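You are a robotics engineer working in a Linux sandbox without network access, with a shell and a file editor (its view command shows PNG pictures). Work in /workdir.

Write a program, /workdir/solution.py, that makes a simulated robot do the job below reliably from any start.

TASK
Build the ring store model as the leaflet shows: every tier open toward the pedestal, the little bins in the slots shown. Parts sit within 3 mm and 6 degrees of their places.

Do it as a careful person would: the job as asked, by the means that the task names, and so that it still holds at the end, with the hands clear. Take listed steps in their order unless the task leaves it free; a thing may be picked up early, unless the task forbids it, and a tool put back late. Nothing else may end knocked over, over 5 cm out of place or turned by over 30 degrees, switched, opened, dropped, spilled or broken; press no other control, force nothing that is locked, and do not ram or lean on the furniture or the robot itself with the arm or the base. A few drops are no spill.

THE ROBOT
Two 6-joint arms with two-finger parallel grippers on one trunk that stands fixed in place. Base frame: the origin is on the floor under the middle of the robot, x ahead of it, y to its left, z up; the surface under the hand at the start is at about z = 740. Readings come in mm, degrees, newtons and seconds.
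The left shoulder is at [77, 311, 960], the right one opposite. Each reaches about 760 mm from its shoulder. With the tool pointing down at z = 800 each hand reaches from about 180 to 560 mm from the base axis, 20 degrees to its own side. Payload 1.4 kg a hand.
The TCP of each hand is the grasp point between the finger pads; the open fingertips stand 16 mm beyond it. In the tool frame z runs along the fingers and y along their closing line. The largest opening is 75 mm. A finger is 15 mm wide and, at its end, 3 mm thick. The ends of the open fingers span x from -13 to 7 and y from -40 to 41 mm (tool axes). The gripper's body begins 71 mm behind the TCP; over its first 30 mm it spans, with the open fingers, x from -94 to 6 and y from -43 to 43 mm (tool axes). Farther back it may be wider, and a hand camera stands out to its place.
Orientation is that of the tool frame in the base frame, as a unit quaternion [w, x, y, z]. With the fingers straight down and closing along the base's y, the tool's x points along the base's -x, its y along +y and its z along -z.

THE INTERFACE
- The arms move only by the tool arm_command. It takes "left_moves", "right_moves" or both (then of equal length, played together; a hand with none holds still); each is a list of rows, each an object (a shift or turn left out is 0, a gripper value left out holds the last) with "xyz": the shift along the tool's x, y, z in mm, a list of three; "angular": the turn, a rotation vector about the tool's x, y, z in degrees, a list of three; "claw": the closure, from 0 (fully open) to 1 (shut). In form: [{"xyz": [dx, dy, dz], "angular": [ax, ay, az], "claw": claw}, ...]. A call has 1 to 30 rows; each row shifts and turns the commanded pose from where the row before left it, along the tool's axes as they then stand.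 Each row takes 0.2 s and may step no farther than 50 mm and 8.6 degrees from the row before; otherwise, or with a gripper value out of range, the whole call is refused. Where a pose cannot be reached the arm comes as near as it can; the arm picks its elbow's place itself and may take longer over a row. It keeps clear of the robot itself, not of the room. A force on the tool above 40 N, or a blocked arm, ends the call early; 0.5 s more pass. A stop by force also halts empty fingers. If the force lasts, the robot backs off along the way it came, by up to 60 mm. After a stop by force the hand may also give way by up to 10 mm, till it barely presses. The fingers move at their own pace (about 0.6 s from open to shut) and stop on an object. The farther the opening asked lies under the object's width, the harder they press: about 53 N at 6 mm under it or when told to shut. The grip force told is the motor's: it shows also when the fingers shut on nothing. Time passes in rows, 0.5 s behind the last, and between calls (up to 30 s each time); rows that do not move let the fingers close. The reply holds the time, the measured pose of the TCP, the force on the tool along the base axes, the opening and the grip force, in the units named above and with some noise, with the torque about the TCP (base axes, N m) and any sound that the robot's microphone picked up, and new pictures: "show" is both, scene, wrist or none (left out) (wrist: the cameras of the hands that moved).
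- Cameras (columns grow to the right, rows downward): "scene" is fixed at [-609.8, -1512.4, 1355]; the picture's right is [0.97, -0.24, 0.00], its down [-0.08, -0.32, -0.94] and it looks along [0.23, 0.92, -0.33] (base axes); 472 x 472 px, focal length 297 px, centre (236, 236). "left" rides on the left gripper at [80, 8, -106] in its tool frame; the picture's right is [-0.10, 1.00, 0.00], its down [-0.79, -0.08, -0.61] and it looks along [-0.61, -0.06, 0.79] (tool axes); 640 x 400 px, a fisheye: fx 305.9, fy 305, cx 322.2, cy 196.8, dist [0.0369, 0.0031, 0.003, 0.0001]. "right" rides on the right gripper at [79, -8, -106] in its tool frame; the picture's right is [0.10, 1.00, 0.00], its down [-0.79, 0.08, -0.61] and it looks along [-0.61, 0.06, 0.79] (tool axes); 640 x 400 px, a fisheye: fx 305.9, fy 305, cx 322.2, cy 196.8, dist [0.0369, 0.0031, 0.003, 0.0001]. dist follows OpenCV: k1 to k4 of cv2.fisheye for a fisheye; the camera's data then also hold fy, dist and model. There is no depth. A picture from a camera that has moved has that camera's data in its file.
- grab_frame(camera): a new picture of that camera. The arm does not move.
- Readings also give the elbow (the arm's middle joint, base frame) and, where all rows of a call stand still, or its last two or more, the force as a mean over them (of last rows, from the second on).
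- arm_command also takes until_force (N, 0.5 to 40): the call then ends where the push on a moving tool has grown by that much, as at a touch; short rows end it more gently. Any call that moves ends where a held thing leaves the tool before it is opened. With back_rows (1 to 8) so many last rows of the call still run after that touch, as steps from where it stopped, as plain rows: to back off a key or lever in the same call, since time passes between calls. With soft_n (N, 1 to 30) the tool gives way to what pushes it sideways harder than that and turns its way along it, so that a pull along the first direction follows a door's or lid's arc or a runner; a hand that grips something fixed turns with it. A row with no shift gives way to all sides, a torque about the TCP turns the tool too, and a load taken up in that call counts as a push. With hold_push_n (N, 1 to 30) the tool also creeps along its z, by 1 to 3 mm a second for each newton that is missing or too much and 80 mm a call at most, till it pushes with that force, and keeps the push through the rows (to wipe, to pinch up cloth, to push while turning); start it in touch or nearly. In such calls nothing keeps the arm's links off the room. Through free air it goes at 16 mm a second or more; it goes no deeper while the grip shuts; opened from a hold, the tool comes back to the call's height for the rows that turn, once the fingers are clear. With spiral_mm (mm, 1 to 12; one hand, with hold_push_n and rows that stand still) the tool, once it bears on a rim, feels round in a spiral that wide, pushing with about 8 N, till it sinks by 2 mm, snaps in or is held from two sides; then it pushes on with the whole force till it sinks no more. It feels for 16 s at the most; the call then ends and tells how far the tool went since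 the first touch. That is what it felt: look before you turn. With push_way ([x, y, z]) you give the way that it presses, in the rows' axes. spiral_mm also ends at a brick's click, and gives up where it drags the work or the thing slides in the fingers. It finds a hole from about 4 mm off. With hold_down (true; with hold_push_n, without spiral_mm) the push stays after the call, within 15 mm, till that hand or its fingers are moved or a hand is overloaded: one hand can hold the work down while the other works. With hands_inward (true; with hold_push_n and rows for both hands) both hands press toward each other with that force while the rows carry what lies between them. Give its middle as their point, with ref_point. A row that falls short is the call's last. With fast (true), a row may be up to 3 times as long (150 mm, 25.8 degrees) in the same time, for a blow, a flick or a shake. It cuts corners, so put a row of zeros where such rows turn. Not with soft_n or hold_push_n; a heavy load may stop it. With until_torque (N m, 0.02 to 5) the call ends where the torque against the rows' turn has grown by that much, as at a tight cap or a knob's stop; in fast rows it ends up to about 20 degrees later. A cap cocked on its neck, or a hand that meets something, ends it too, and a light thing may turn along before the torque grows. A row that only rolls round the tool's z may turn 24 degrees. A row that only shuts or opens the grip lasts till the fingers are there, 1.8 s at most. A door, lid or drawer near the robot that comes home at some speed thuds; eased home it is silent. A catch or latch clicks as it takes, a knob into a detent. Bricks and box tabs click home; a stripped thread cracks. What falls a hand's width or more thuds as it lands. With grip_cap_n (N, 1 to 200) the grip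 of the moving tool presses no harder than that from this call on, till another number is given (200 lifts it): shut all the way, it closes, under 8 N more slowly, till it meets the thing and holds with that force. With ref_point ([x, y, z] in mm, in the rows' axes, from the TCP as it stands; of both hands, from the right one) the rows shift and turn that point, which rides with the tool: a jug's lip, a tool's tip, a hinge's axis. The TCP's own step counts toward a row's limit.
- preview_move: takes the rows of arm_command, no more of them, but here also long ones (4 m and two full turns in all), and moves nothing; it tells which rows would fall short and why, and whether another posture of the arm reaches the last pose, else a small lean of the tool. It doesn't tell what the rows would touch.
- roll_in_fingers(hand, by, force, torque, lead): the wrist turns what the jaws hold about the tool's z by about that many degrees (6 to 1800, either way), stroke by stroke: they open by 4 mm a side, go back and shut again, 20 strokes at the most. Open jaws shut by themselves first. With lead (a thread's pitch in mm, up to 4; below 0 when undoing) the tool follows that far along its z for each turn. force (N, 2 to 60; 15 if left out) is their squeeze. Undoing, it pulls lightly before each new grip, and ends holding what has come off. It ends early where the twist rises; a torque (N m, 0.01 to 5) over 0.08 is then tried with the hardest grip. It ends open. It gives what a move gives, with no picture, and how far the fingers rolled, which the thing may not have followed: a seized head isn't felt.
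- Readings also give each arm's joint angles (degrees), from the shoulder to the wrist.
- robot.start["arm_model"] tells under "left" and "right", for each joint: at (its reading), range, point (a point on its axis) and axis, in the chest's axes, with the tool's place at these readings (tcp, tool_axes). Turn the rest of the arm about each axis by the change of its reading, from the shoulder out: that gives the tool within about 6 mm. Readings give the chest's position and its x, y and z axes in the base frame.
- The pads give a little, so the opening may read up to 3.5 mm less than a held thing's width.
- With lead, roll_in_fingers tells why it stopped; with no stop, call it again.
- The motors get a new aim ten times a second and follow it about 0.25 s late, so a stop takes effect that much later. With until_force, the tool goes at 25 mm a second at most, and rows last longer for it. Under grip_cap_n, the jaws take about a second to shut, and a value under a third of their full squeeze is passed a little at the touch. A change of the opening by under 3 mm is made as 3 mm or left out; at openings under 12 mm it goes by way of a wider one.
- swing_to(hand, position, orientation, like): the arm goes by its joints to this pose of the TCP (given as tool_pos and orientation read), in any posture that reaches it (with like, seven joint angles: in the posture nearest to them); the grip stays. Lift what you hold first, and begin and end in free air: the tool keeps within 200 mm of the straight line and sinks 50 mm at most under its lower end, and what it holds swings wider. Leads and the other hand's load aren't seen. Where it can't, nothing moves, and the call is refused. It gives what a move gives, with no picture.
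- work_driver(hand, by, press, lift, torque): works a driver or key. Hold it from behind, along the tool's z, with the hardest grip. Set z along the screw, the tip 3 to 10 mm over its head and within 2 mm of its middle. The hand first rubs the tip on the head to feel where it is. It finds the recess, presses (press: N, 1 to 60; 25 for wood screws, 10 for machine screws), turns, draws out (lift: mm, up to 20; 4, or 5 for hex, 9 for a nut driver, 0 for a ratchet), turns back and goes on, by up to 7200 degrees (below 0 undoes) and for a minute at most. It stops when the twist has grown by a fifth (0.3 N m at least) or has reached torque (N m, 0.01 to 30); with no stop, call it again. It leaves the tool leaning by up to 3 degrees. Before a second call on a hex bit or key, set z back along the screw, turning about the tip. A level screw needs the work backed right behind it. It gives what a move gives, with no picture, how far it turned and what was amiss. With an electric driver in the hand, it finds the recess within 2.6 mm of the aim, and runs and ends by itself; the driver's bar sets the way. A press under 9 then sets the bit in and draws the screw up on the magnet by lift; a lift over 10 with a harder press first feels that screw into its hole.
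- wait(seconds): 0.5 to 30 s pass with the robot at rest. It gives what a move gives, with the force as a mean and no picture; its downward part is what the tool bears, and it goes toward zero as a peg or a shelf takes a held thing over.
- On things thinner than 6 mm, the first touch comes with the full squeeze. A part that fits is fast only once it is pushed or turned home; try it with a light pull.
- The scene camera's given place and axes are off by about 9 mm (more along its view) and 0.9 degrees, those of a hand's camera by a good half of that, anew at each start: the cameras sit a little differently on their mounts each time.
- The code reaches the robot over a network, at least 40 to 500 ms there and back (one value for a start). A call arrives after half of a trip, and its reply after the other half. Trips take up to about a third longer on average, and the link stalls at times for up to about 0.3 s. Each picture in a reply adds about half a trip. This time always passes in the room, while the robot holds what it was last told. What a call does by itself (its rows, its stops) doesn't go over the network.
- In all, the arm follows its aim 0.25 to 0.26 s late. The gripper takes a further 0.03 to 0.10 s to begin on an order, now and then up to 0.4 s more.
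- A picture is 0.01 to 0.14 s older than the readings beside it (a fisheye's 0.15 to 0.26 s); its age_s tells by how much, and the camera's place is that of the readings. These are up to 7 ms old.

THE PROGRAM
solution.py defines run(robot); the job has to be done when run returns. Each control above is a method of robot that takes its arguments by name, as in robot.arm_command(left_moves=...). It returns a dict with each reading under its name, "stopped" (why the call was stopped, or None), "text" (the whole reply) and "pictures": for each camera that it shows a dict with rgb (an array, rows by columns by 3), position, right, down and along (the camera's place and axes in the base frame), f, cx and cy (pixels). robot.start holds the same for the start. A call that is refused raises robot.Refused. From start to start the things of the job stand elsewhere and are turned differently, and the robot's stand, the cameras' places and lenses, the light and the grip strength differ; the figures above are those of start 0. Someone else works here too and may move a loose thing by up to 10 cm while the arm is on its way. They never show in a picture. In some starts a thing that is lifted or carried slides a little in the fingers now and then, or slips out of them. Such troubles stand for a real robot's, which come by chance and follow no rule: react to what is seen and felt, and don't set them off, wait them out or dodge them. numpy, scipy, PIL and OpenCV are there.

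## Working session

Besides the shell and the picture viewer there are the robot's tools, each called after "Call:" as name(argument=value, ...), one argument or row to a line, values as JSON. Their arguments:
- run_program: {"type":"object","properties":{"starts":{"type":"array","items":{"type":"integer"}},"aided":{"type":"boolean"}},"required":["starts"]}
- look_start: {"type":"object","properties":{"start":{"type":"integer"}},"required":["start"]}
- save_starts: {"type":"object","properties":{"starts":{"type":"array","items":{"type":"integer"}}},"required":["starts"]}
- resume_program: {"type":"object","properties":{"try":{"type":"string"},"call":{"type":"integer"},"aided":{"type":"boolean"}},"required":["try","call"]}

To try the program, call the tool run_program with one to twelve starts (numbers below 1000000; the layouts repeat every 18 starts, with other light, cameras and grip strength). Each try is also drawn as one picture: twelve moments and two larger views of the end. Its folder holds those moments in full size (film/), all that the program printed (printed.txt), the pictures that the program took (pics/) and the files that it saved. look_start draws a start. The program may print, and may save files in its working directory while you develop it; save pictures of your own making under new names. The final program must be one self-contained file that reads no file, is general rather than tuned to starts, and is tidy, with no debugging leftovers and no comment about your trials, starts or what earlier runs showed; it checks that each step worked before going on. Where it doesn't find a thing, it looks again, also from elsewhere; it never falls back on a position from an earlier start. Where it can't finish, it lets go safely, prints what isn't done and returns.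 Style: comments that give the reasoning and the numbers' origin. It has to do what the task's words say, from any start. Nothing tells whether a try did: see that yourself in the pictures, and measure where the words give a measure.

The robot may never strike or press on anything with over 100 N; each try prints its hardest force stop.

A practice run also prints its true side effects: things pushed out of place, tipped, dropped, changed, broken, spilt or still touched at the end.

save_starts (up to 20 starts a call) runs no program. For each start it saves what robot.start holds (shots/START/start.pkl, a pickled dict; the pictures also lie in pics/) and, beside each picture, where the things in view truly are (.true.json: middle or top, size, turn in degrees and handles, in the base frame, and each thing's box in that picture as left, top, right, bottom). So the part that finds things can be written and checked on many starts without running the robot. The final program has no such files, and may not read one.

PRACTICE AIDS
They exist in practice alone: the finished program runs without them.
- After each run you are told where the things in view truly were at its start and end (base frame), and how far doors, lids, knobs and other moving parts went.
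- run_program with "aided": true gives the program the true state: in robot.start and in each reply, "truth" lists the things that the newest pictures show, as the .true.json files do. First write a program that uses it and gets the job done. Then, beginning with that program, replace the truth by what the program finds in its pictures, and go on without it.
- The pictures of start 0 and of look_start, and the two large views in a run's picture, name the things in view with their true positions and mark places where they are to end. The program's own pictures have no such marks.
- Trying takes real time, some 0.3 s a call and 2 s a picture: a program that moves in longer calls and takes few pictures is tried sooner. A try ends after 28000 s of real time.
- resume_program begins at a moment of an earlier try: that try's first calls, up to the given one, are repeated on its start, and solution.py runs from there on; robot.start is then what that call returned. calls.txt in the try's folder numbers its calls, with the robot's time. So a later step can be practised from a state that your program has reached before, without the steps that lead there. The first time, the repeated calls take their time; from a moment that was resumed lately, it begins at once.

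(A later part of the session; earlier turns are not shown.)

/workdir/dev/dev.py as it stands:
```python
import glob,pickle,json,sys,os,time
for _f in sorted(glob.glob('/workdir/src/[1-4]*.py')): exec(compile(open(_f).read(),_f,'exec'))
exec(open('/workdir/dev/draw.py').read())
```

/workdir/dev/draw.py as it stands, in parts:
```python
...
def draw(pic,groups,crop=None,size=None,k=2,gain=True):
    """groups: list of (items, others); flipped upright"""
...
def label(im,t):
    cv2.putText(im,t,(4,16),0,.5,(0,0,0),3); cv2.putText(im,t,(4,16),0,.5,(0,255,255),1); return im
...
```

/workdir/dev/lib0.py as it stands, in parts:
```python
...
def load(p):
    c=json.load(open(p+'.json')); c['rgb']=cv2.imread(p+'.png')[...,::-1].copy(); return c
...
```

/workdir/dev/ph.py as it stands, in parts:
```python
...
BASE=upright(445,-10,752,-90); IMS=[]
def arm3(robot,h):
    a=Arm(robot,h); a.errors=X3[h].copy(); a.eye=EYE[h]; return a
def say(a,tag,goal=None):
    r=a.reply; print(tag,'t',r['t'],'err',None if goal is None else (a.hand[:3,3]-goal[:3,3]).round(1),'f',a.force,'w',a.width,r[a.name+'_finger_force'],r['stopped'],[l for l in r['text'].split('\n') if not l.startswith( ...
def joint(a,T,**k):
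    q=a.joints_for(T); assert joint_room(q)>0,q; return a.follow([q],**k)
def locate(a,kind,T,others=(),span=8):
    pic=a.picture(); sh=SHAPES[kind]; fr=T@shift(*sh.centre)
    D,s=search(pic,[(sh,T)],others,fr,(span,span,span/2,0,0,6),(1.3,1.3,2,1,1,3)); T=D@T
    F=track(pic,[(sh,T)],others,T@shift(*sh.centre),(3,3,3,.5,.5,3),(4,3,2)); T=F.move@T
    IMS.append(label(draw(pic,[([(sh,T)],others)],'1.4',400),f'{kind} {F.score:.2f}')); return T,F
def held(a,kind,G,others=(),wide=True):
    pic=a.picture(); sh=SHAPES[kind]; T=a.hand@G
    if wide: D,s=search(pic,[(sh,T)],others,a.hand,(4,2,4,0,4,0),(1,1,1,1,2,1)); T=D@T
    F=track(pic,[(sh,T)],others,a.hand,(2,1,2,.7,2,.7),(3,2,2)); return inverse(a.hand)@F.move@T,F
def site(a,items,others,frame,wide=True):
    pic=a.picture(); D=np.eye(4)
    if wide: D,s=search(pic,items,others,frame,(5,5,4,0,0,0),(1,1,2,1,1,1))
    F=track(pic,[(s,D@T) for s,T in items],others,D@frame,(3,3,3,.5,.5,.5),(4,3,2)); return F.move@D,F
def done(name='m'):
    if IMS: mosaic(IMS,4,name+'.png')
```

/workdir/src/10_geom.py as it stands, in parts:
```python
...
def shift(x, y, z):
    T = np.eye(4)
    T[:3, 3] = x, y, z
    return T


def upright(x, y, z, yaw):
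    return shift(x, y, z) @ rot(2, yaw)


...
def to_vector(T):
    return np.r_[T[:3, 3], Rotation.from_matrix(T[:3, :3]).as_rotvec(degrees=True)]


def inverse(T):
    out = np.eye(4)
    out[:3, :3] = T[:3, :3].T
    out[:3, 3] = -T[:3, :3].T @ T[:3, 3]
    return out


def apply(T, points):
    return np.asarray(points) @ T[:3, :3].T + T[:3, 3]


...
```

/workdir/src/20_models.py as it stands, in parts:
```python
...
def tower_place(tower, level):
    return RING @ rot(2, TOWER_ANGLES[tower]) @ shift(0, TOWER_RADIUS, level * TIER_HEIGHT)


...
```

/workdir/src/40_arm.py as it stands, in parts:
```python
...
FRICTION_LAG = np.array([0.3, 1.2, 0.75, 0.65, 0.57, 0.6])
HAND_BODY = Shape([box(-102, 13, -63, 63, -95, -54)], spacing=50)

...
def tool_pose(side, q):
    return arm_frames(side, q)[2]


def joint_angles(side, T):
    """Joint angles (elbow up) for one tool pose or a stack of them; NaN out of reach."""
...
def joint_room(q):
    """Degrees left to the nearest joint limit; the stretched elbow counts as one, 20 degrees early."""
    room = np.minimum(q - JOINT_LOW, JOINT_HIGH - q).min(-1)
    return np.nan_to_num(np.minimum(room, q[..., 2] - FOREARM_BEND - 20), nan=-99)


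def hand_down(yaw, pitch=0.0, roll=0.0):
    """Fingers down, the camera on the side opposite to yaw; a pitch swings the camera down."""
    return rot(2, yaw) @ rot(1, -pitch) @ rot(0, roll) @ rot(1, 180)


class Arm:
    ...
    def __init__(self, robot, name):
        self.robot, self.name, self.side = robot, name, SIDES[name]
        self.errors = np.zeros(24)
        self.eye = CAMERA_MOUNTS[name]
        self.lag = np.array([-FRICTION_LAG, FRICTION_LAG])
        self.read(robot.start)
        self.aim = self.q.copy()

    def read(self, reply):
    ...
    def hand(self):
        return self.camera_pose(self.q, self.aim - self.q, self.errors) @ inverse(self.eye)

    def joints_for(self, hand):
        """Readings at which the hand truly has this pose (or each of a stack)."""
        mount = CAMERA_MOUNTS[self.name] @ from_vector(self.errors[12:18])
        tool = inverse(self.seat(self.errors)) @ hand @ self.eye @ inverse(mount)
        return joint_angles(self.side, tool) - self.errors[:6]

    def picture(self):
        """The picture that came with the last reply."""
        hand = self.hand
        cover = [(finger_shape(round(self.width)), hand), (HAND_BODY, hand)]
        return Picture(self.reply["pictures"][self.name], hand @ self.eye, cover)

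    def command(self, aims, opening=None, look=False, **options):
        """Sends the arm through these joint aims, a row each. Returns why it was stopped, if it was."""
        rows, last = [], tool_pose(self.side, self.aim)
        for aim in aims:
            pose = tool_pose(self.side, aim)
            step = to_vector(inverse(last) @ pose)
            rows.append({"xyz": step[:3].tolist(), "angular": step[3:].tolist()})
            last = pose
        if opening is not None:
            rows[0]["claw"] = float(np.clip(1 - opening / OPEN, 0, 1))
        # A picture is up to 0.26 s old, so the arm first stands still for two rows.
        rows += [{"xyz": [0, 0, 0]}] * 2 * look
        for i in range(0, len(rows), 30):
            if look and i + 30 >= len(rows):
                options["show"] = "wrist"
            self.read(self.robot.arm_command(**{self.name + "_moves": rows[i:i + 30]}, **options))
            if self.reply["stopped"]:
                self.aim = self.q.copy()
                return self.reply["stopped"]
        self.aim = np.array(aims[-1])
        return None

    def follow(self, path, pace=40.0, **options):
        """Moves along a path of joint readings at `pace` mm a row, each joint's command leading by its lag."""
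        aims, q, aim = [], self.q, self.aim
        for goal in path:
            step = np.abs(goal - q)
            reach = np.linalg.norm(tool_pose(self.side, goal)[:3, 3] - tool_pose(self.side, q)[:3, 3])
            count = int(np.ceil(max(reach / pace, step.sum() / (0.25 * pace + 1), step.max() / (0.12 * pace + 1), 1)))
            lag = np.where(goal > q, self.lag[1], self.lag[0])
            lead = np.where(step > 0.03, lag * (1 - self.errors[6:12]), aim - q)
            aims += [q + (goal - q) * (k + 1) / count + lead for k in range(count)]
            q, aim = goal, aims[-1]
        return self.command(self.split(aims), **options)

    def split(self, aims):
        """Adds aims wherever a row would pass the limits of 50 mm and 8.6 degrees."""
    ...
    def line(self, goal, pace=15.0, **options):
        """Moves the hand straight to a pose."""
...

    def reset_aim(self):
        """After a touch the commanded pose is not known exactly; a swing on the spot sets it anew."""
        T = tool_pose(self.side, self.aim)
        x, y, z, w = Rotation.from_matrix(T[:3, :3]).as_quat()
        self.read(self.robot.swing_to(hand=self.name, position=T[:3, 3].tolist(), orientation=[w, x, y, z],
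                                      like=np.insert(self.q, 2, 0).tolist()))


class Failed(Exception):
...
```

Call:
run_program(
  starts=[3],
)

```text
start 3: the program ran to its end; ended at 128 s after 263 calls; force stops 0; side effects: none; picture: runs/013_start3/film.png
truly, at the start (base frame, mm): model base middle [445.0, -10.0, 751.0], turned -90.0 degrees; rack tier middle [274.0, 192.0, 762.0], turned -3.0 degrees; rack tier middle [277.0, 62.0, 762.0], turned -81.0 degrees; rack tier middle [289.0, 434.0, 762.0], turned 105.0 degrees; model bin middle [275.0, -49.0, 755.0], turned 60.0 degrees; model bin middle [598.0, -246.0, 755.0], turned -18.0 degrees; rack tier middle [305.0, 305.0, 762.0], turned 178.0 degrees; rack tier middle [365.0, 198.0, 762.0], turned 144.0 degrees; rack tier middle [372.0, 407.0, 762.0], turned -5.0 degrees; model bin middle [295.0, -347.0, 755.0], turned 83.0 degrees; model bin middle [441.0, -361.0, 755.0], turned 70.0 degrees; rack tier middle [685.0, 313.0, 762.0], turned 143.0 degrees; rack tier middle [467.0, 280.0, 762.0], turned 65.0 degrees; rack tier middle [471.0, 431.0, 762.0], turned 53.0 degrees; model bin middle [365.0, -230.0, 755.0], turned 61.0 degrees; model bin middle [595.0, -163.0, 755.0], turned -166.0 degrees
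truly, at the end (base frame, mm): model base middle [445.0, -10.0, 751.0], turned -90.0 degrees; rack tier middle [274.0, 192.0, 762.0], turned -3.0 degrees; rack tier middle [277.0, 62.0, 762.0], turned -81.0 degrees; rack tier middle [289.0, 434.0, 762.0], turned 105.0 degrees; model bin middle [275.0, -49.0, 755.0], turned 60.0 degrees; model bin middle [598.0, -246.0, 755.0], turned -18.0 degrees; rack tier middle [305.0, 305.0, 762.0], turned 178.0 degrees; rack tier middle [365.0, 198.0, 762.0], turned 144.0 degrees; rack tier middle [372.0, 407.0, 762.0], turned -5.0 degrees; model bin middle [295.0, -347.0, 755.0], turned 83.0 degrees; model bin middle [441.0, -361.0, 755.0], turned 70.0 degrees; rack tier middle [467.0, 280.0, 762.0], turned 65.0 degrees; rack tier middle [471.0, 431.0, 762.0], turned 53.0 degrees; model bin middle [365.0, -230.0, 755.0], turned 61.0 degrees; model bin middle [595.0, -163.0, 755.0], turned -166.0 degrees; model bin middle [527.0, -383.0, 755.0], turned -92.0 degrees
Counter({"the arm would meet the robot's body": 131, None: 129})
```

```bash
cd /workdir; cat > /tmp/t.py <<'E'
exec(open('/workdir/dev/dev.py').read())
K=pickle.load(open('dev/keep.pkl','rb')); rows=[]
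for Ts,i,why in K:
    if i is None or i<1 or 'body' not in why: continue
    T=Ts[i]; rows.append(np.r_[T[:3,3],apply(T,[80,8,-106]),apply(T,[-95,0,-75]),joint_angles(1,T)])
rows=np.array(rows); np.set_printoptions(precision=0); print(rows[np.argsort(rows[:,5])][::2])
E
python /tmp/t.py
```

```text
[[ 232.  209.  765.  275.  329.  804.  223.  177.  881.   10.   12.  152.   21.   55.  -98.]
 [ 232. -255.  780.  188. -134.  811.  242. -279.  898.   74.   56.   75.   10.   94.    5.]
 [ 208.  -13.  780.  319.   51.  813.  185.  -29.  898.   53.   32.  114.   36.   52.  -94.]
 [ 176.  504.  780.  263.  411.  820.  151.  527.  896.  -45.   13.  144.   24.  126.   92.]
 [ 312.    4.  780.  187.  -14.  823.  348.   12.  895.   57.   32.  114.   21.  122.   65.]
 [ 240.  182.  780.  181.   74.  830.  258.  221.  893.   45.   14.  141.   36.  119.  113.]
 [ 240.  205.  780.  177.  310.  832.  265.  168.  892.   21.   -6.  166.   -5.   73.  -31.]
 [ 304.  291.  780.  183.  284.  835.  351.  297.  891.    4.    2.  158.   -9.   95.   10.]
 [ 232.  -80.  780.  337.  -24.  839.  188. -107.  889.   61.   42.   93.   43.   64.  -87.]
 [ 232.  270.  780.  278.  380.  840.  215.  221.  889.   -1.    5.  152.   33.   66. -111.]
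 [ 280.  179.  765.  184.  232.  841.  341.  151.  866.   29.   13.  147.    2.   91.    4.]
 [ 232.  145.  810.  205.  271.  843.  239.  119.  928.   30.  -10.  162.   -1.   64.  -38.]
 [ 208. -249.  810.  263. -132.  844.  198. -275.  928.   70.   55.   66.   27.   66.  -34.]
 [ 296.  361.  780.  182.  336.  844.  350.  376.  887.  -14.    4.  154.   -3.   91.    2.]
 [ 224. -132.  780.  192.  -21.  846.  244. -186.  886.   69.   42.   95.   20.   90.   -1.]
 [ 224.  344.  780.  219.  459.  848.  230.  285.  885.  -22.    2.  154.   30.   69. -107.]
 [ 296.  283.  780.  184.  288.  852.  359.  284.  883.    5.    5.  152.    3.   92.    6.]
 [ 224. -226.  780.  179. -124.  852.  254. -283.  883.   73.   67.   47.   47.   94.   10.]
 [ 208.  465.  780.  160.  566.  854.  240.  409.  882.  -51.   12.  142.   34.   72. -113.]
 [ 264. -177.  810.  179.  -86.  857.  293. -205.  924.   69.   45.   84.   21.  103.   22.]
 [ 224.  367.  780.  169.  280.  864.  259.  433.  875.  -23.   -2.  158.   13.   99.   39.]
 [ 184.   45.  765.  101.   75.  864.  270.   22.  847.   60.   26.  127.   24.   93.   45.]
 [ 224.  397.  780.  225.  295.  866.  218.  473.  874.  -32.    2.  153.   18.  101.   62.]
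 [ 208.  -95.  765.  144. -149.  868.  272.  -29.  843.   65.   43.   96.   42.   92.  110.]
 [ 224.  191.  780.  209.  283.  875.  244.  109.  867.   38.    7.  149.   19.   85.  -38.]
 [ 216.  353.  765.  191.  419.  878.  263.  263.  831.   -0.    9.  155.   18.   95.  -63.]
 [ 216.  -96.  810.  143.  -11.  881.  260. -141.  914.   69.   34.  100.   27.   98.   22.]
 [ 216.   83.  810.  311.  140.  884.  163.   46.  912.   51.   12.  132.   37.   71.  -94.]
 [ 216.  440.  765.  221.  382.  885.  192.  545.  819.  -57.   24.  136.   28.   82.   45.]
 [ 280.    9.  765.  336.   16.  886.  175.  -21.  818.   65.   35.  116.   27.  102.  -99.]
 [ 200.  448.  810.  112.  507.  891.  263.  413.  907.  -47.   -2.  148.   31.   75.  -76.]
 [ 216.  314.  810.  152.  396.  894.  266.  260.  906.   -4.  -15.  158.   28.   79.  -51.]
 [ 200.  196.  850.  162.  315.  894.  214.  161.  965.   24.  -36.  161.   29.   67.  -40.]
 [ 168.  146.  780.  105.  161.  896.  272.  135.  840.   43.   16.  140.   30.   85.   36.]
 [ 184.   79.  810.   85.   62.  898.  259.   99.  903.   59.    9.  136.   32.  101.   73.]
 [ 216.  416.  810.  179.  325.  899.  240.  492.  901.  -39.   -3.  149.   25.   96.   33.]
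 [ 216.  433.  810.  250.  341.  899.  182.  505.  901.  -44.   -1.  146.   31.  100.   71.]
 [ 184.  369.  780.  141.  406.  900.  275.  310.  834.   -8.   10.  151.   28.   98.  -40.]
 [ 192.  267.  850.  101.  348.  904.  229.  238.  962.    4.  -49.  164.   40.   74.  -30.]
 [ 176.  403.  850.   60.  435.  906.  224.  394.  961.  -55.  -30.  157.   41.   65.  -64.]
 [ 216.  388.  850.  133.  303.  910.  250.  427.  959.  -25.  -31.  158.   28.  101.   22.]
 [ 200.   18.  850.  142.  119.  914.  231.  -29.  957.   64.    5.  131.   20.   93.    7.]
 [ 224.   84.  810.  235.  159.  919.  220.  -14.  881.   59.   22.  121.   40.   91.  -33.]
 [ 200.  120.  850.  122.   40.  922.  241.  169.  953.   56.    1.  134.   51.  110.  107.]
 [ 184.   53.  850.   76.   25.  923.  245.   74.  953.   66.    7.  126.   45.  110.   85.]
 [ 208.  304.  810.  165.  255.  926.  267.  391.  871.  -18.    2.  148.   36.   85.   38.]
 [ 216.  390.  810.  212.  328.  927.  210.  495.  869.  -46.    7.  142.   37.   83.   46.]
 [ 176.  474.  810.  125.  499.  931.  279.  441.  863.  -38.   12.  137.   37.  100.  -56.]
 [ 216.  177.  810.  192.  127.  931.  250.  281.  862.   15.   -0.  152.   29.   77.   87.]
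 [ 184.  -46.  810.  137.  -64.  933.  281.    8.  858.   57.   32.  108.   41.   75.   86.]
 [ 272.  287.  810.  307.  322.  933.  207.  196.  858.   27.   -1.  154.   25.  105.  -99.]
 [ 200.  447.  810.  199.  407.  937.  180.  561.  848.  -63.   22.  128.   46.   78.   35.]
 [ 168.  383.  900.  168.  257.  944.  166.  420. 1015.  -14.  -38.  149.   63.  123.   78.]
 [ 200.  366.  850.  172.  291.  957.  224.  459.  924.  -36.  -11.  145.   46.   90.   40.]
 [ 192.   92.  850.  138.   35.  957.  251.  168.  923.   47.    0.  136.   44.   89.   99.]
 [ 192.  214.  850.  151.  273.  962.  259.  138.  917.   37.   -3.  140.   48.   91.  -11.]
 [ 152.  428.  850.  110.  416.  976.  254.  479.  891.  -44.   10.  131.   56.   95.  -17.]
 [ 184.  297.  900.  217.  399.  979.  167.  229.  999.   -1.  -32.  144.   72.   74. -105.]
 [ 184.  240.  900.  123.  295. 1004.  259.  184.  977.   28.  -19.  139.   59.   90.   -8.]
 [ 176.  238.  900.  157.  164. 1009.  191.  335.  971.    5.  -33.  147.   67.   88.   87.]
 [ 144.  340.  900.   97.  374. 1020.  239.  290.  955.   -2.  -21.  143.   68.   96.  -29.]
 [ 152.  351.  960.   94.  438. 1041.  196.  294. 1057.  -29.  -39.  134.   83.   75.  -81.]
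 [ 144.  241.  960.  191.  304. 1067.   95.  158. 1034.   59.  -36.  134.   82.   91.  -62.]
 [ 168.  229.  960.  230.  246. 1077.   71.  188. 1020.   65.  -38.  136.   82.   98.  -92.]
 [ 192.  307.  960.  211.  262. 1084.  132.  401. 1006.  -44.  -35.  137.   81.   74.   78.]]
```

```bash
cd /workdir; cat > /tmp/t.py <<'E'
exec(open('/workdir/dev/dev.py').read())
K=pickle.load(open('dev/keep.pkl','rb'))
S=[[x,y,-70,16] for x in (-86,-58,-30,-3) for y in(-46,-16,16,46)]+[[-44,0,z,33] for z in(-110,-140,-170)]+[[85,8,-113,22],[55,4,-115,12],[25,0,-115,12]]
for z,n,f,t in FINGER_CUTS:
    for s in(-1,1): S+=[[n-t/2,s*(37.5+t/2),z,t/2],[f+t/2,s*(37.5+t/2),z,t/2]]
S=np.array(S)
def clear(T,p):
    P=apply(T,S[:,:3]); d=np.hypot(np.maximum(P[:,0]-p[0],0),np.maximum(np.maximum(P[:,2]-p[1],p[2]-P[:,2]),0))-S[:,3]
    c=np.hypot(np.hypot(P[:,0]-60,P[:,1]-300),np.maximum(P[:,2]-p[4],0))-S[:,3]-p[5]
    return min(d.min()-p[3],c.min())
from scipy.optimize import least_squares
def res(p):
    r=[]
    for Ts,i,why in K:
        if i is None: r.append(min(clear(Ts[-1],p),0))
        elif i>=1: r.append((clear(Ts[i],p)+clear(Ts[i-1],p))/2)
    return np.array(r)
s=least_squares(res,[130,870,800,30,1000,80],loss='soft_l1',f_scale=4); print(s.x); r=res(s.x); print(np.sort(r).round(0))
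for (Ts,i,why),e in zip([k for k in K if k[1] is None or k[1]>=1],r):
    if abs(e)>12: T=Ts[-1 if i is None else i]; print(round(e),i,T[:3,3],apply(T,[80,8,-106]),joint_angles(1,T).round(0))
E
python /tmp/t.py
```

```text
[172.17 860.74 787.11  -9.38 971.34  59.13]
[-24. -20. -16. -15. -13. -13. -13. -13. -13. -13. -10. -10. -10.  -9.  -9.  -8.  -8.  -8.  -8.  -7.  -7.  -7.  -7.  -7.  -7.  -7.  -7.  -7.  -7.  -7.  -7.  -7.  -7.
  -7.  -7.  -6.  -6.  -6.  -5.  -5.  -5.  -5.  -5.  -5.  -4.  -4.  -4.  -4.  -4.  -4.  -4.  -4.  -4.  -3.  -3.  -3.  -3.  -3.  -3.  -2.  -2.  -2.  -2.  -2.  -2.  -1.
  -1.  -1.  -1.  -0.  -0.   0.   0.   0.   0.   0.   0.   0.   0.   0.   0.   0.   0.   0.   0.   0.   0.   0.   0.   0.   0.   0.   0.   0.   0.   0.   0.   0.   0.
   0.   0.   0.   0.   0.   0.   0.   0.   0.   0.   0.   0.   0.   0.   0.   0.   0.   0.   0.   0.   0.   0.   0.   0.   0.   0.   0.   0.   0.   0.   0.   0.   0.
   0.   0.   0.   0.   0.   0.   0.   0.   0.   0.   0.   0.   0.   0.   0.   0.   0.   0.   0.   0.   0.   0.   0.   0.   0.   0.   0.   0.   0.   0.   0.   0.   0.
   0.   0.   0.   0.   0.   0.   0.   0.   0.   0.   0.   0.   0.   0.   0.   0.   1.   1.   1.   1.   1.   1.   1.   1.   1.   1.   1.   2.   2.   2.   2.   2.   2.
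   2.   2.   2.   2.   3.   3.   3.   3.   3.   3.   4.   4.   4.   4.   4.   4.   4.   5.   5.   5.   5.   5.   5.   5.   5.   6.   6.   6.   6.   6.   6.   6.   6.
   6.   6.   6.   6.   6.   6.   6.   6.   6.   6.   6.   6.   6.   7.   7.   7.   7.   7.   8.   8.   8.   8.   9.   9.  10.  10.  12.]
-16 21 [192.   266.85 850.  ] [101.05 347.72 903.74] [  4. -49. 164.  40.  74. -30.]
-13 None [136.  516.4 765. ] [ 14.8  523.78 819.36] [-81.  12. 149.  14.  62. -79.]
-13 None [136.   608.32 765.  ] [ 25.87 579.31 833.76] [-79.  24. 129.  16.  71. -59.]
-20 None [136.   210.88 900.  ] [117.37 313.45 982.66] [ 50. -40. 148.  59.  84. -25.]
-15 None [136.   511.09 765.  ] [159.04 446.99 879.28] [-80.  24. 133.  28.  86.  37.]
-13 19 [208.   465.47 780.  ] [160.46 565.61 853.56] [ -51.   12.  142.   34.   72. -113.]
-24 None [136.   560.15 765.  ] [162.48 524.81 890.5 ] [-89.  36. 117.  39.  77.  47.]
-13 None [136.  610.9 765. ] [152.94 483.34 798.76] [-70.  19. 148. -21. 109.  25.]
-13 None [136.   588.71 810.  ] [ 14.65 554.35 852.36] [-85.  11. 137.  16.  59. -62.]
-13 None [136.   578.78 765.  ] [ 30.28 632.73 825.11] [ -81.   26.  126.   35.   65. -106.]
```

```bash
cd /workdir
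cat > solution.py <<'E'
exec(open('/workdir/dev/ph.py').read())
def run(robot):
    a=arm3(robot,'left'); r=arm3(robot,'right')
    joint(r,shift(280,-400,980)@hand_down(0,10))
    T=upright(373.5,417,740,-5.7); G=shift(0,0,36)@hand_down(90,20)@shift(7,0,0)
    joint(a,shift(0,0,150)@T@G); a.reset_aim()
    a.line(shift(0,0,45)@T@G,30,look=True); T,F=locate(a,'tier',T); print(to_vector(T))
    a.line(shift(0,0,25)@T@G,15,look=True); T,F=locate(a,'tier',T); print(to_vector(T))
    a.line(T@G,8,look=True); say(a,'down',T@G); T,F=locate(a,'tier',T); print(to_vector(inverse(T@G)@a.hand))
    a.command([a.aim],opening=0); say(a,'shut')
    a.line(shift(0,0,30)@T@G,10,look=True); say(a,'up'); H,F=held(a,'tier',inverse(G)); print('held',to_vector(G@H),F.score)
    IMS.append(draw(a.picture(),[([(SHAPES['tier'],a.hand@H)],())],'1.4',400))
    a.line(shift(0,0,120)@T@G,30); B=BASE; P=tower_place(0,0)
    joint(a,shift(0,0,100)@B@P@inverse(H))
    for z in (30,9,9,9):
        if z==9 and a.hand[2,3]<810: a.line(shift(0,0,25)@B@P@inverse(H),10)
        goal=shift(0,0,z)@B@P@inverse(H); a.line(goal,10,look=True); say(a,'hover',goal)
        H,F=held(a,'tier',H,wide=False); D,F2=site(a,[(SHAPES['base'],B)],[(SHAPES['tier'],a.hand@H)],B@P); B=D@B
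        print(' held',to_vector(G@H),round(F.score,2),'base',to_vector(inverse(BASE@P)@B@P),round(F2.score,2),'rel',to_vector(inverse(B@P)@a.hand@H))
        IMS.append(draw(a.picture(),[([(SHAPES['tier'],a.hand@H)],()),([(SHAPES['base'],B)],[(SHAPES['tier'],a.hand@H)])],'1.7',400))
    pickle.dump(dict(aim=a.aim,H=H,B=B,G=G),open('/workdir/dev/st.pkl','wb')); done()
E
```

```text
(no output)
```

Call:
run_program(
  starts=[3],
)

```text
start 3: the program ran to its end; ended at 42 s after 16 calls; force stops 0; side effects: rm tier12 is still touched; picture: runs/014_start3/film.png
truly, at the start (base frame, mm): model base middle [445.0, -10.0, 751.0], turned -90.0 degrees; rack tier middle [274.0, 192.0, 762.0], turned -3.0 degrees; rack tier middle [277.0, 62.0, 762.0], turned -81.0 degrees; rack tier middle [289.0, 434.0, 762.0], turned 105.0 degrees; model bin middle [275.0, -49.0, 755.0], turned 60.0 degrees; model bin middle [598.0, -246.0, 755.0], turned -18.0 degrees; rack tier middle [305.0, 305.0, 762.0], turned 178.0 degrees; rack tier middle [365.0, 198.0, 762.0], turned 144.0 degrees; rack tier middle [372.0, 407.0, 762.0], turned -5.0 degrees; model bin middle [295.0, -347.0, 755.0], turned 83.0 degrees; model bin middle [441.0, -361.0, 755.0], turned 70.0 degrees; rack tier middle [685.0, 313.0, 762.0], turned 143.0 degrees; rack tier middle [467.0, 280.0, 762.0], turned 65.0 degrees; rack tier middle [471.0, 431.0, 762.0], turned 53.0 degrees; model bin middle [365.0, -230.0, 755.0], turned 61.0 degrees; model bin middle [595.0, -163.0, 755.0], turned -166.0 degrees
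truly, at the end (base frame, mm): model base middle [445.0, -10.0, 751.0], turned -90.0 degrees; rack tier middle [274.0, 192.0, 762.0], turned -3.0 degrees; rack tier middle [277.0, 62.0, 762.0], turned -81.0 degrees; rack tier middle [289.0, 434.0, 762.0], turned 105.0 degrees; model bin middle [275.0, -49.0, 755.0], turned 60.0 degrees; model bin middle [598.0, -246.0, 755.0], turned -18.0 degrees; rack tier middle [305.0, 305.0, 762.0], turned 178.0 degrees; rack tier middle [365.0, 198.0, 762.0], turned 144.0 degrees; rack tier middle [488.0, 71.0, 783.0], turned -55.0 degrees; model bin middle [295.0, -347.0, 755.0], turned 83.0 degrees; model bin middle [441.0, -361.0, 755.0], turned 70.0 degrees; rack tier middle [685.0, 313.0, 762.0], turned 143.0 degrees; rack tier middle [467.0, 280.0, 762.0], turned 65.0 degrees; rack tier middle [471.0, 431.0, 762.0], turned 53.0 degrees; model bin middle [365.0, -230.0, 755.0], turned 61.0 degrees; model bin middle [595.0, -163.0, 755.0], turned -166.0 degrees
[374.17 417.36 740.24   0.93  -0.34  -5.57]
[374.4  418.19 741.28   1.06  -0.48  -5.46]
down t 16.9 err [-1.5 -0.7 -1.3] f [0.1 1.  1.4] w 75.1 0.0 None []
[ 0.43  1.81  1.53 -0.46  0.21 -0.18]
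shut t 19.1 err None f [-1.9  1.1  4.2] w 56.3 53.5 None []
up t 21.2 err None f [ 0.1  0.2 -4.9] w 56.3 52.8 None []
held [ 0.15 -0.23  1.97  0.06 -0.19  0.17] 0.7603218033083866
hover t 32.3 err [-1.   0.1  0.5] f [ 0.7 -0.3  2.2] w 56.3 53.3 None []
 held [ 0.12 -0.25  1.95  0.03 -0.18  0.17] 0.78 base [ 0.65  0.68 -0.66  0.14 -0.14 -0.08] 0.78 rel [-1.26 -1.47 31.16 -0.38  0.25 -0.25]
hover t 34.6 err [-1.6  0.6 -2.4] f [ 1.2 -0.7  2.8] w 56.3 52.3 None []
 held [ 0.12 -0.25  1.97  0.04 -0.17  0.17] 0.78 base [ 0.36  0.41 -0.55  0.12 -0.14 -0.13] 0.79 rel [-1.25 -0.88  6.51 -0.27  0.32  0.01]
hover t 38.0 err [-0.8  0.1  0.3] f [-0.4 -0.1  2.2] w 56.3 52.6 None []
 held [ 0.13 -0.24  1.97  0.04 -0.2   0.14] 0.78 base [ 0.79  0.53 -0.07  0.16 -0.16 -0.24] 0.79 rel [-1.1  -0.8   8.78 -0.3   0.32 -0.  ]
hover t 41.5 err [-1.1  0.8 -0.8] f [-0.1  0.1  1.9] w 56.3 52.7 None []
 held [ 0.13 -0.23  1.96  0.04 -0.19  0.16] 0.78 base [ 1.18  0.58  0.06  0.19 -0.25 -0.16] 0.8 rel [-1.93 -0.55  8.04 -0.2   0.59 -0.04]
```

View /workdir/runs/014_start3/m.png

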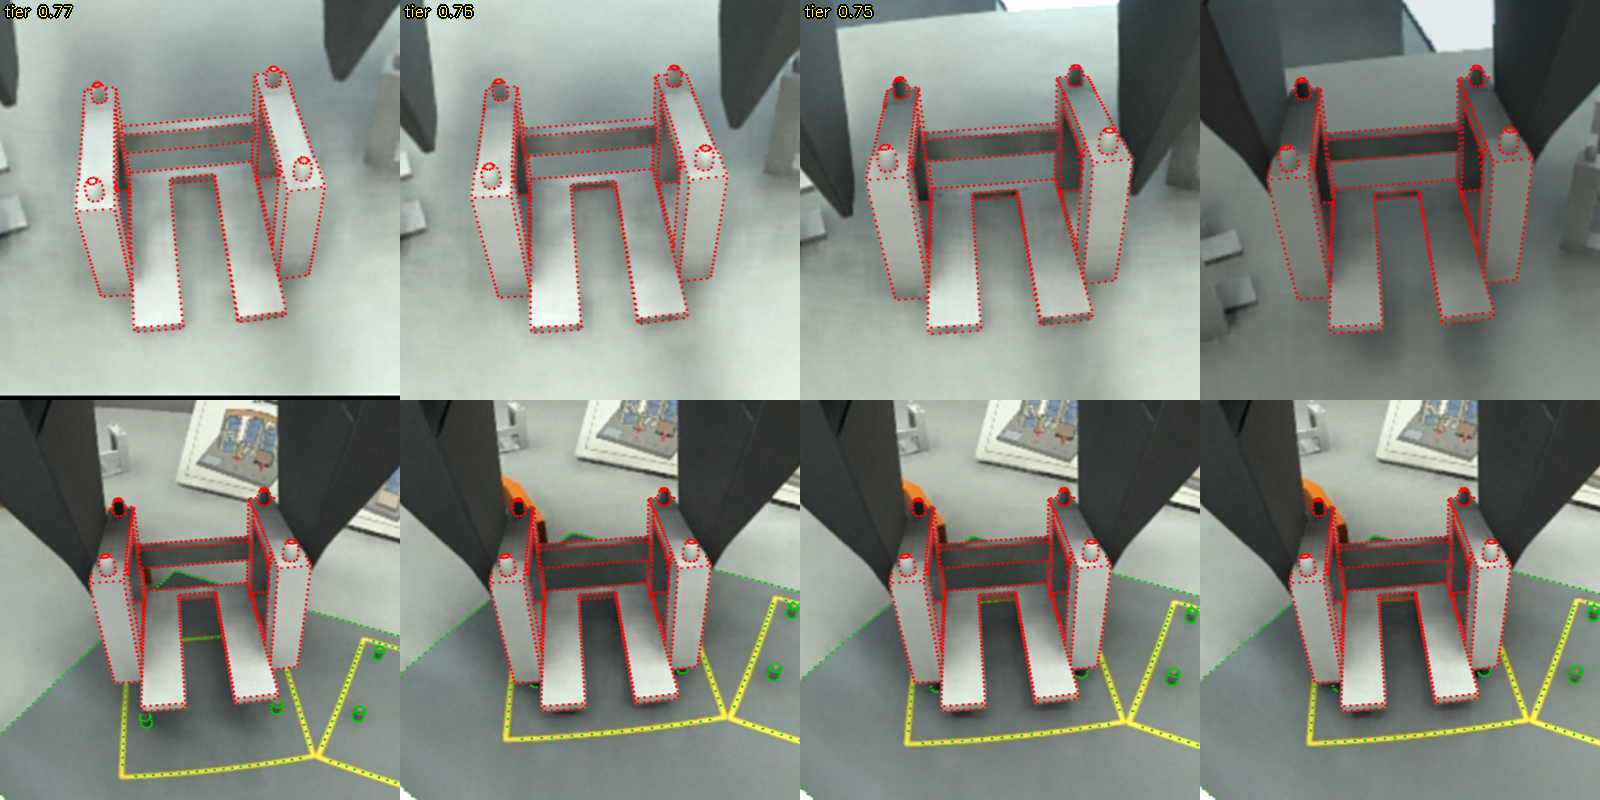

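```bash
cd /workdir; cat >> dev/ph.py <<'E'
class S: pass
def resume(robot,f='st',h='left'):
    s=S(); s.__dict__.update(pickle.load(open(f'/workdir/dev/{f}.pkl','rb'))); a=arm3(robot,h); a.aim=s.aim; s.a=a; return s,a
def measure(s,tag,P,kind='tier',built=(),pic=False,wide=False):
    a=s.a; s.H,F=held(a,kind,s.H,[(sh,s.B@T) for sh,T in built],wide=wide); items=[(SHAPES['base'],s.B)]+[(sh,s.B@T) for sh,T in built]; me=[(SHAPES[kind],a.hand@s.H)]
    D,F2=site(a,items,me,s.B@P); s.B=D@s.B; rel=to_vector(inverse(s.B@P)@a.hand@s.H)
    r=a.reply; print(f'{tag:8s} t',r['t'],'rel',rel,'held',to_vector(s.G@s.H)[[1,2,3]],'base',to_vector(inverse(BASE@P)@s.B@P)[[0,1,2,5]],'f',a.force,round(F.score,2),round(F2.score,2),[l for l in r['text'].split('\n') if not l.startswith(('left_','right_','chest','t:','left j','right j'))])
    if pic: IMS.append(label(draw(a.picture(),[(me,[(sh,D@T) for sh,T in items]),([(sh,D@T) for sh,T in items],me)],'1.7',400),tag))
    return rel
def push(s,force,rows=1,**k):
    a=s.a; way=(a.hand[:3,:3].T@-s.B[:3,2]).tolist()
    a.read(a.robot.arm_command(**{a.name+'_moves':[{'xyz':[0,0,0]}]*rows},hold_push_n=force,push_way=way,show='wrist',**k)); a.aim=a.q.copy()
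E
cat > solution.py <<'E'
exec(open('/workdir/dev/ph.py').read())
def run(robot):
    s,a=resume(robot); P=tower_place(0,0)
    at=lambda x,y,z: s.B@P@shift(x,y,z)@inverse(s.H)
    a.line(at(-1.9,-.5,-12),2,until_force=8); say(a,'touch'); a.command([a.aim],look=True); measure(s,'touch',P,pic=True)
    push(s,10,10); measure(s,'push10',P,pic=True)
    push(s,20,10); measure(s,'push20',P,pic=True)
    push(s,20,5,spiral_mm=4); measure(s,'spiral',P,pic=True)
    push(s,30,10); measure(s,'push30',P,pic=True)
    a.line(at(0,0,12),4,look=True); measure(s,'pull',P,pic=True)
    done()
E
```

```text
(no output)
```

Call:
resume_program(
  try="014_start3",
  call=16,
)

```text
start 3: the program ran to its end; ended at 77 s after 7 calls; force stops 0; side effects: rm tier12 is still touched; picture: runs/015_start3/film.png
truly, at the start (base frame, mm): model base middle [445.0, -10.0, 751.0], turned -90.0 degrees; rack tier middle [274.0, 192.0, 762.0], turned -3.0 degrees; rack tier middle [277.0, 62.0, 762.0], turned -81.0 degrees; rack tier middle [289.0, 434.0, 762.0], turned 105.0 degrees; model bin middle [275.0, -49.0, 755.0], turned 60.0 degrees; model bin middle [598.0, -246.0, 755.0], turned -18.0 degrees; rack tier middle [305.0, 305.0, 762.0], turned 178.0 degrees; rack tier middle [365.0, 198.0, 762.0], turned 144.0 degrees; rack tier middle [372.0, 407.0, 762.0], turned -5.0 degrees; model bin middle [295.0, -347.0, 755.0], turned 83.0 degrees; model bin middle [441.0, -361.0, 755.0], turned 70.0 degrees; rack tier middle [685.0, 313.0, 762.0], turned 143.0 degrees; rack tier middle [467.0, 280.0, 762.0], turned 65.0 degrees; rack tier middle [471.0, 431.0, 762.0], turned 53.0 degrees; model bin middle [365.0, -230.0, 755.0], turned 61.0 degrees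; model bin middle [595.0, -163.0, 755.0], turned -166.0 degrees
truly, at the end (base frame, mm): model base middle [445.0, -10.0, 751.0], turned -90.0 degrees; rack tier middle [274.0, 192.0, 762.0], turned -3.0 degrees; rack tier middle [277.0, 62.0, 762.0], turned -81.0 degrees; model bin middle [275.0, -49.0, 755.0], turned 60.0 degrees; model bin middle [598.0, -246.0, 755.0], turned -18.0 degrees; rack tier middle [305.0, 305.0, 762.0], turned 178.0 degrees; rack tier middle [365.0, 198.0, 762.0], turned 144.0 degrees; rack tier middle [489.0, 71.0, 776.0], turned -55.0 degrees; model bin middle [295.0, -347.0, 755.0], turned 83.0 degrees; model bin middle [441.0, -361.0, 755.0], turned 70.0 degrees; rack tier middle [685.0, 313.0, 762.0], turned 143.0 degrees; rack tier middle [467.0, 280.0, 762.0], turned 65.0 degrees; rack tier middle [471.0, 431.0, 762.0], turned 53.0 degrees; model bin middle [365.0, -230.0, 755.0], turned 61.0 degrees; model bin middle [595.0, -163.0, 755.0], turned -166.0 degrees; model bin middle [527.0, -383.0, 755.0], turned -92.0 degrees
touch t 44.7 err None f [-1.9  1.6  1. ] w 56.3 52.9 stopped in row 10 (left hand): the force on the tool changed by as much as was asked; the commanded pose now lies on the row's line, as far along as the tool got ["stopped in row 10 (left hand): the force on the tool changed by as much as was asked; the commanded pose now lies on the row's line, as far along as the tool got"]
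touch    t 46.3 rel [-0.07  0.18  0.69  0.18 -0.07  0.06] held [-0.11  1.99  0.18] base [ 0.27  1.03  0.2  -0.09] f [-1.7  1.1  1.2] 0.77 0.8 []
push10   t 49.6 rel [ 0.33  0.4   0.6   0.27 -0.24  0.04] held [-0.11  1.99  0.16] base [ 0.72  0.72 -1.76 -0.05] f [-2.7  0.4 11.2] 0.77 0.8 []
push20   t 52.9 rel [ 0.43  0.49  0.56  0.41 -0.19 -0.15] held [-0.15  1.99  0.15] base [ 0.53  0.99 -3.67  0.07] f [-7.9  3.5 20.2] 0.77 0.81 []
spiral   t 70.4 rel [ 0.4   0.48  1.44  1.32 -1.29 -0.23] held [-0.23  2.   -0.05] base [ 0.57 -0.05 -1.8  -0.21] f [-6.1  3.8  9.4] 0.77 0.81 ['the left tool went since the first touch: [-0.7, 0.2, 0.8]']
push30   t 73.7 rel [ 0.35  0.48  0.59  0.33 -0.1  -0.25] held [-1.06  2.28 -1.62] base [ 0.86 -0.15 -5.   -0.01] f [-10.2   4.4  26.6] 0.76 0.81 []
pull     t 76.2 rel [ 0.32  0.49  0.6   0.34 -0.14 -0.22] held [-1.09  2.28 -1.65] base [ 1.27 -0.85 -4.25 -0.23] f [-3.1 -0.3 19.4] 0.76 0.81 []
```

```bash
cd /workdir; python - <<'E'
s=open('src/40_arm.py').read()
s=s.replace('''            if self.reply["stopped"]:
                self.aim = self.q.copy()
                return self.reply["stopped"]
''','''            stopped = self.reply["stopped"]
            if stopped:
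                self.aim = self.nearest_aim(aims) if "row's line" in stopped else self.q.copy()
                return stopped
''')
s=s.replace('''    def follow(self, path''','''    def nearest_aim(self, aims):
        """After a touch the command stays on its way, as far along as the tool got."""
        way = [self.aim, *aims]
        between = [a + (b - a) * t for a, b in zip(way, way[1:]) for t in np.linspace(0, 1, 8)]
        here = tool_pose(self.side, self.q)[:3, 3]
        return min(between, key=lambda aim: np.linalg.norm(tool_pose(self.side, aim)[:3, 3] - here))

    def follow(self, path''')
open('src/40_arm.py','w').write(s)
E
cat > solution.py <<'E'
exec(open('/workdir/dev/ph.py').read())
def run(robot):
    s,a=resume(robot); P=tower_place(0,0)
    at=lambda x,y,z: s.B@P@shift(x,y,z)@inverse(s.H)
    def rel():
        s.H,F=held(a,'tier',s.H,wide=False); D,F2=site(a,[(SHAPES['base'],s.B)],[(SHAPES['tier'],a.hand@s.H)],s.B@P); s.B=D@s.B; return to_vector(inverse(s.B@P)@a.hand@s.H)
    for x,y in [(0,0),(2,0),(-2,0),(0,2),(0,-2),(3,0),(-3,0),(0,3),(0,-3),(4,0),(-4,0),(0,4),(0,-4),(3,3),(-3,-3)]:
        a.line(at(x,y,25),8); a.reset_aim(); a.line(at(x,y,7),5,look=True); r0=rel()
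        st=a.line(at(x,y,-10),2,until_force=6); f=a.force; a.command([a.aim],look=True); r1=rel()
        print((x,y),r0[:3],'->',r1,f,st and st[:18],a.reply['t'])
        if r1[2]>2: IMS.append(draw(a.picture(),[([(SHAPES['tier'],a.hand@s.H)],())],'1.2',400))
    done()
E
```

```text
(no output)
```

Call:
resume_program(
  try="014_start3",
  call=16,
)

```text
start 3: the program crashed; ended at 124 s after 38 calls; force stops 0; side effects: rm tier12 is still touched; picture: runs/016_start3/film.png
truly, at the start (base frame, mm): model base middle [445.0, -10.0, 751.0], turned -90.0 degrees; rack tier middle [274.0, 192.0, 762.0], turned -3.0 degrees; rack tier middle [277.0, 62.0, 762.0], turned -81.0 degrees; rack tier middle [289.0, 434.0, 762.0], turned 105.0 degrees; model bin middle [275.0, -49.0, 755.0], turned 60.0 degrees; model bin middle [598.0, -246.0, 755.0], turned -18.0 degrees; rack tier middle [305.0, 305.0, 762.0], turned 178.0 degrees; rack tier middle [365.0, 198.0, 762.0], turned 144.0 degrees; rack tier middle [372.0, 407.0, 762.0], turned -5.0 degrees; model bin middle [295.0, -347.0, 755.0], turned 83.0 degrees; model bin middle [441.0, -361.0, 755.0], turned 70.0 degrees; rack tier middle [685.0, 313.0, 762.0], turned 143.0 degrees; rack tier middle [467.0, 280.0, 762.0], turned 65.0 degrees; rack tier middle [471.0, 431.0, 762.0], turned 53.0 degrees; model bin middle [365.0, -230.0, 755.0], turned 61.0 degrees; model bin middle [595.0, -163.0, 755.0], turned -166.0 degrees
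truly, at the end (base frame, mm): model base middle [445.0, -10.0, 751.0], turned -90.0 degrees; rack tier middle [274.0, 192.0, 762.0], turned -3.0 degrees; rack tier middle [277.0, 62.0, 762.0], turned -81.0 degrees; rack tier middle [289.0, 434.0, 762.0], turned 105.0 degrees; model bin middle [275.0, -49.0, 755.0], turned 60.0 degrees; model bin middle [598.0, -246.0, 755.0], turned -18.0 degrees; rack tier middle [305.0, 305.0, 762.0], turned 178.0 degrees; rack tier middle [365.0, 198.0, 762.0], turned 144.0 degrees; rack tier middle [486.0, 69.0, 801.0], turned -55.0 degrees; model bin middle [295.0, -347.0, 755.0], turned 83.0 degrees; model bin middle [441.0, -361.0, 755.0], turned 70.0 degrees; rack tier middle [685.0, 313.0, 762.0], turned 143.0 degrees; rack tier middle [467.0, 280.0, 762.0], turned 65.0 degrees; rack tier middle [471.0, 431.0, 762.0], turned 53.0 degrees; model bin middle [365.0, -230.0, 755.0], turned 61.0 degrees; model bin middle [595.0, -163.0, 755.0], turned -166.0 degrees
(0, 0) [-0.37 -0.14  7.  ] -> [0.29 0.43 0.79 0.1  0.06 0.11] [-1.4  0.6  0.8] stopped in row 10  52.2
(2, 0) [-0.57  2.42  6.16] -> [-0.2   2.91  5.77  0.26  0.27  0.14] [0.  0.1 1.8] stopped in row 8 ( 63.2
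(-2, 0) [-3.68 -0.83  6.97] -> [ 0.05  0.39  0.67  0.3  -0.35 -0.23] [-0.4  0.1  1.1] stopped in row 10  74.0
(0, 2) [-1.48 -0.64  5.29] -> [-0.23  0.17  0.81 -0.19 -0.2  -0.03] [-0.1 -0.6  0.8] stopped in row 8 ( 84.4
(0, -2) [-1.75  0.4   7.01] -> [-0.06  0.24  0.49  0.4  -0.19  0.18] [0.2 0.6 0.8] stopped in row 10  95.6
(3, 0) [ 4.15 -2.21  6.76] -> [ 5.23  1.44  2.85 -0.08  0.49 -0.32] [-1.  -0.3  1.4] stopped in row 10  106.5
(-3, 0) [-2.41  1.82  1.67] -> [ 0.02  0.01  4.71 -0.08  0.39  0.26] [ 1.5 -0.3 -0.5] stopped in row 3 ( 116.1
Traceback (most recent call last):
  File "solution.py", line 8, in run
    a.line(at(x,y,25),8); a.reset_aim(); a.line(at(x,y,7),5,look=True); r0=rel()
                                                                           ~~~^^
  File "solution.py", line 6, in rel
    s.H,F=held(a,'tier',s.H,wide=False); D,F2=site(a,[(SHAPES['base'],s.B)],[(SHAPES['tier'],a.hand@s.H)],s.B@P); s.B=D@s.B; return to_vector(inverse(s.B@P)@a.hand@s.H)
                                                                                                                                    ~~~~~~~~~^^^^^^^^^^^^^^^^^^^^^^^^^^^
  File "/workdir/src/10_geom.py", line 43, in to_vector
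    return np.r_[T[:3, 3], Rotation.from_matrix(T[:3, :3]).as_rotvec(degrees=True)]
                           ~~~~~~~~~~~~~~~~~~~~^^^^^^^^^^^
  File "scipy/spatial/transform/_rotation.pyx", line 1143, in scipy.spatial.transform._rotation.Rotation.from_matrix
ValueError: Non-positive determinant (left-handed or null coordinate frame) in rotation matrix 0: [[-0.   -0.    0.1 ]
 [-0.   -0.    0.04]
 [-0.07 -0.09 27.6 ]].
```

```bash
cd /workdir; python - <<'E'
s=open('src/10_geom.py').read()
s=s.replace('''def inverse(T):
    out = np.eye(4)
    out[:3, :3] = T[:3, :3].T
    out[:3, 3] = -T[:3, :3].T @ T[:3, 3]
    return out
''','''inverse = np.linalg.inv
''')
open('src/10_geom.py','w').write(s)
s=open('src/40_arm.py').read()
s=s.replace('''    def reset_aim(self):''','''    def run_in(self, goal, rise, **options):
        """Comes down to a pose from `rise` mm above it.

        Friction makes a joint's resting place depend on the side it came from, so
        every joint is first taken back far enough to arrive from a known side.
        """
        heights = np.linspace(rise, 0, int(rise / 5) + 1)
        path = self.joints_for(np.array([shift(0, 0, h) @ goal for h in heights]))
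        if joint_room(path).min() < -5:
            raise Failed("a place is out of the arm's reach")
        travel = path[-1] - path[0]
        self.way = np.where(np.abs(travel) > 0.25, np.sign(travel), self.way)
        back = self.way * np.maximum(RUN_IN - self.way * travel, 0)
        path -= back * np.clip(2 * heights / rise - 1, 0, 1)[:, None]
        lead = np.where(self.way > 0, self.lag[1], self.lag[0]) * (1 - self.errors[6:12])
        behind = np.where(self.way > 0, self.lag[0], self.lag[1]) * (1 - self.errors[6:12])
        aims = self.leading([path[0]], 15.0)[:-1] + [path[0] + behind] * 2
        return self.command(self.split(aims + list(path + lead)), **options)

    def learn_lag(self):
        """Notes the lag that each joint has at the end of a run-in in free air."""
        self.lag[(self.way > 0).astype(int), np.arange(6)] = self.aim - self.q

    def reset_aim(self):''')
s=s.replace('''    def follow(self, path, pace=40.0, **options):
        """Moves along a path of joint readings at `pace` mm a row, each joint's command leading by its lag."""
''','''    def leading(self, path, pace):
        """Aims along a path of joint readings at `pace` mm a row, each joint's command leading by its lag."""
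''')
s=s.replace('''        return self.command(self.split(aims), **options)

    def split''','''        return aims

    def follow(self, path, pace=40.0, **options):
        return self.command(self.split(self.leading(path, pace)), **options)

    def split''')
s=s.replace("HAND_BODY =","RUN_IN = np.array([0.6, 1.2, 1.2, 1.2, 0.8, 0.8])\nHAND_BODY =")
s=s.replace("        self.read(robot.start)\n","        self.way = np.ones(6)\n        self.read(robot.start)\n")
open('src/40_arm.py','w').write(s)
E
cat > solution.py <<'E'
exec(open('/workdir/dev/ph.py').read())
def run(robot):
    s,a=resume(robot); P=tower_place(0,0)
    at=lambda x,y,z: s.B@P@shift(x,y,z)@inverse(s.H)
    def rel():
        s.H,F=held(a,'tier',s.H,wide=False); D,F2=site(a,[(SHAPES['base'],s.B)],[(SHAPES['tier'],a.hand@s.H)],s.B@P); s.B=D@s.B; return to_vector(inverse(s.B@P)@a.hand@s.H)
    for k,(x,y) in enumerate([(0,0),(2,0),(-2,0),(0,2),(0,-2),(3,0),(-3,0),(0,3),(0,-3),(0,0)]):
        for it in range(3):
            g=at(x,y,8); a.run_in(g,20,look=True); a.learn_lag(); e=to_vector(inverse(g@s.H)@a.hand@s.H); r0=rel(); print('   ',e[:3],r0[:3],a.aim-a.q)
        st=a.run_in(at(x,y,-10),38,until_force=6); f=a.force; a.command([a.aim],look=True); r1=rel()
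        print((x,y),r0[:3],'->',r1,f,st and st[:18],a.reply['t'])
        a.line(at(x,y,25),8); a.reset_aim()
E
```

```text
(no output)
```

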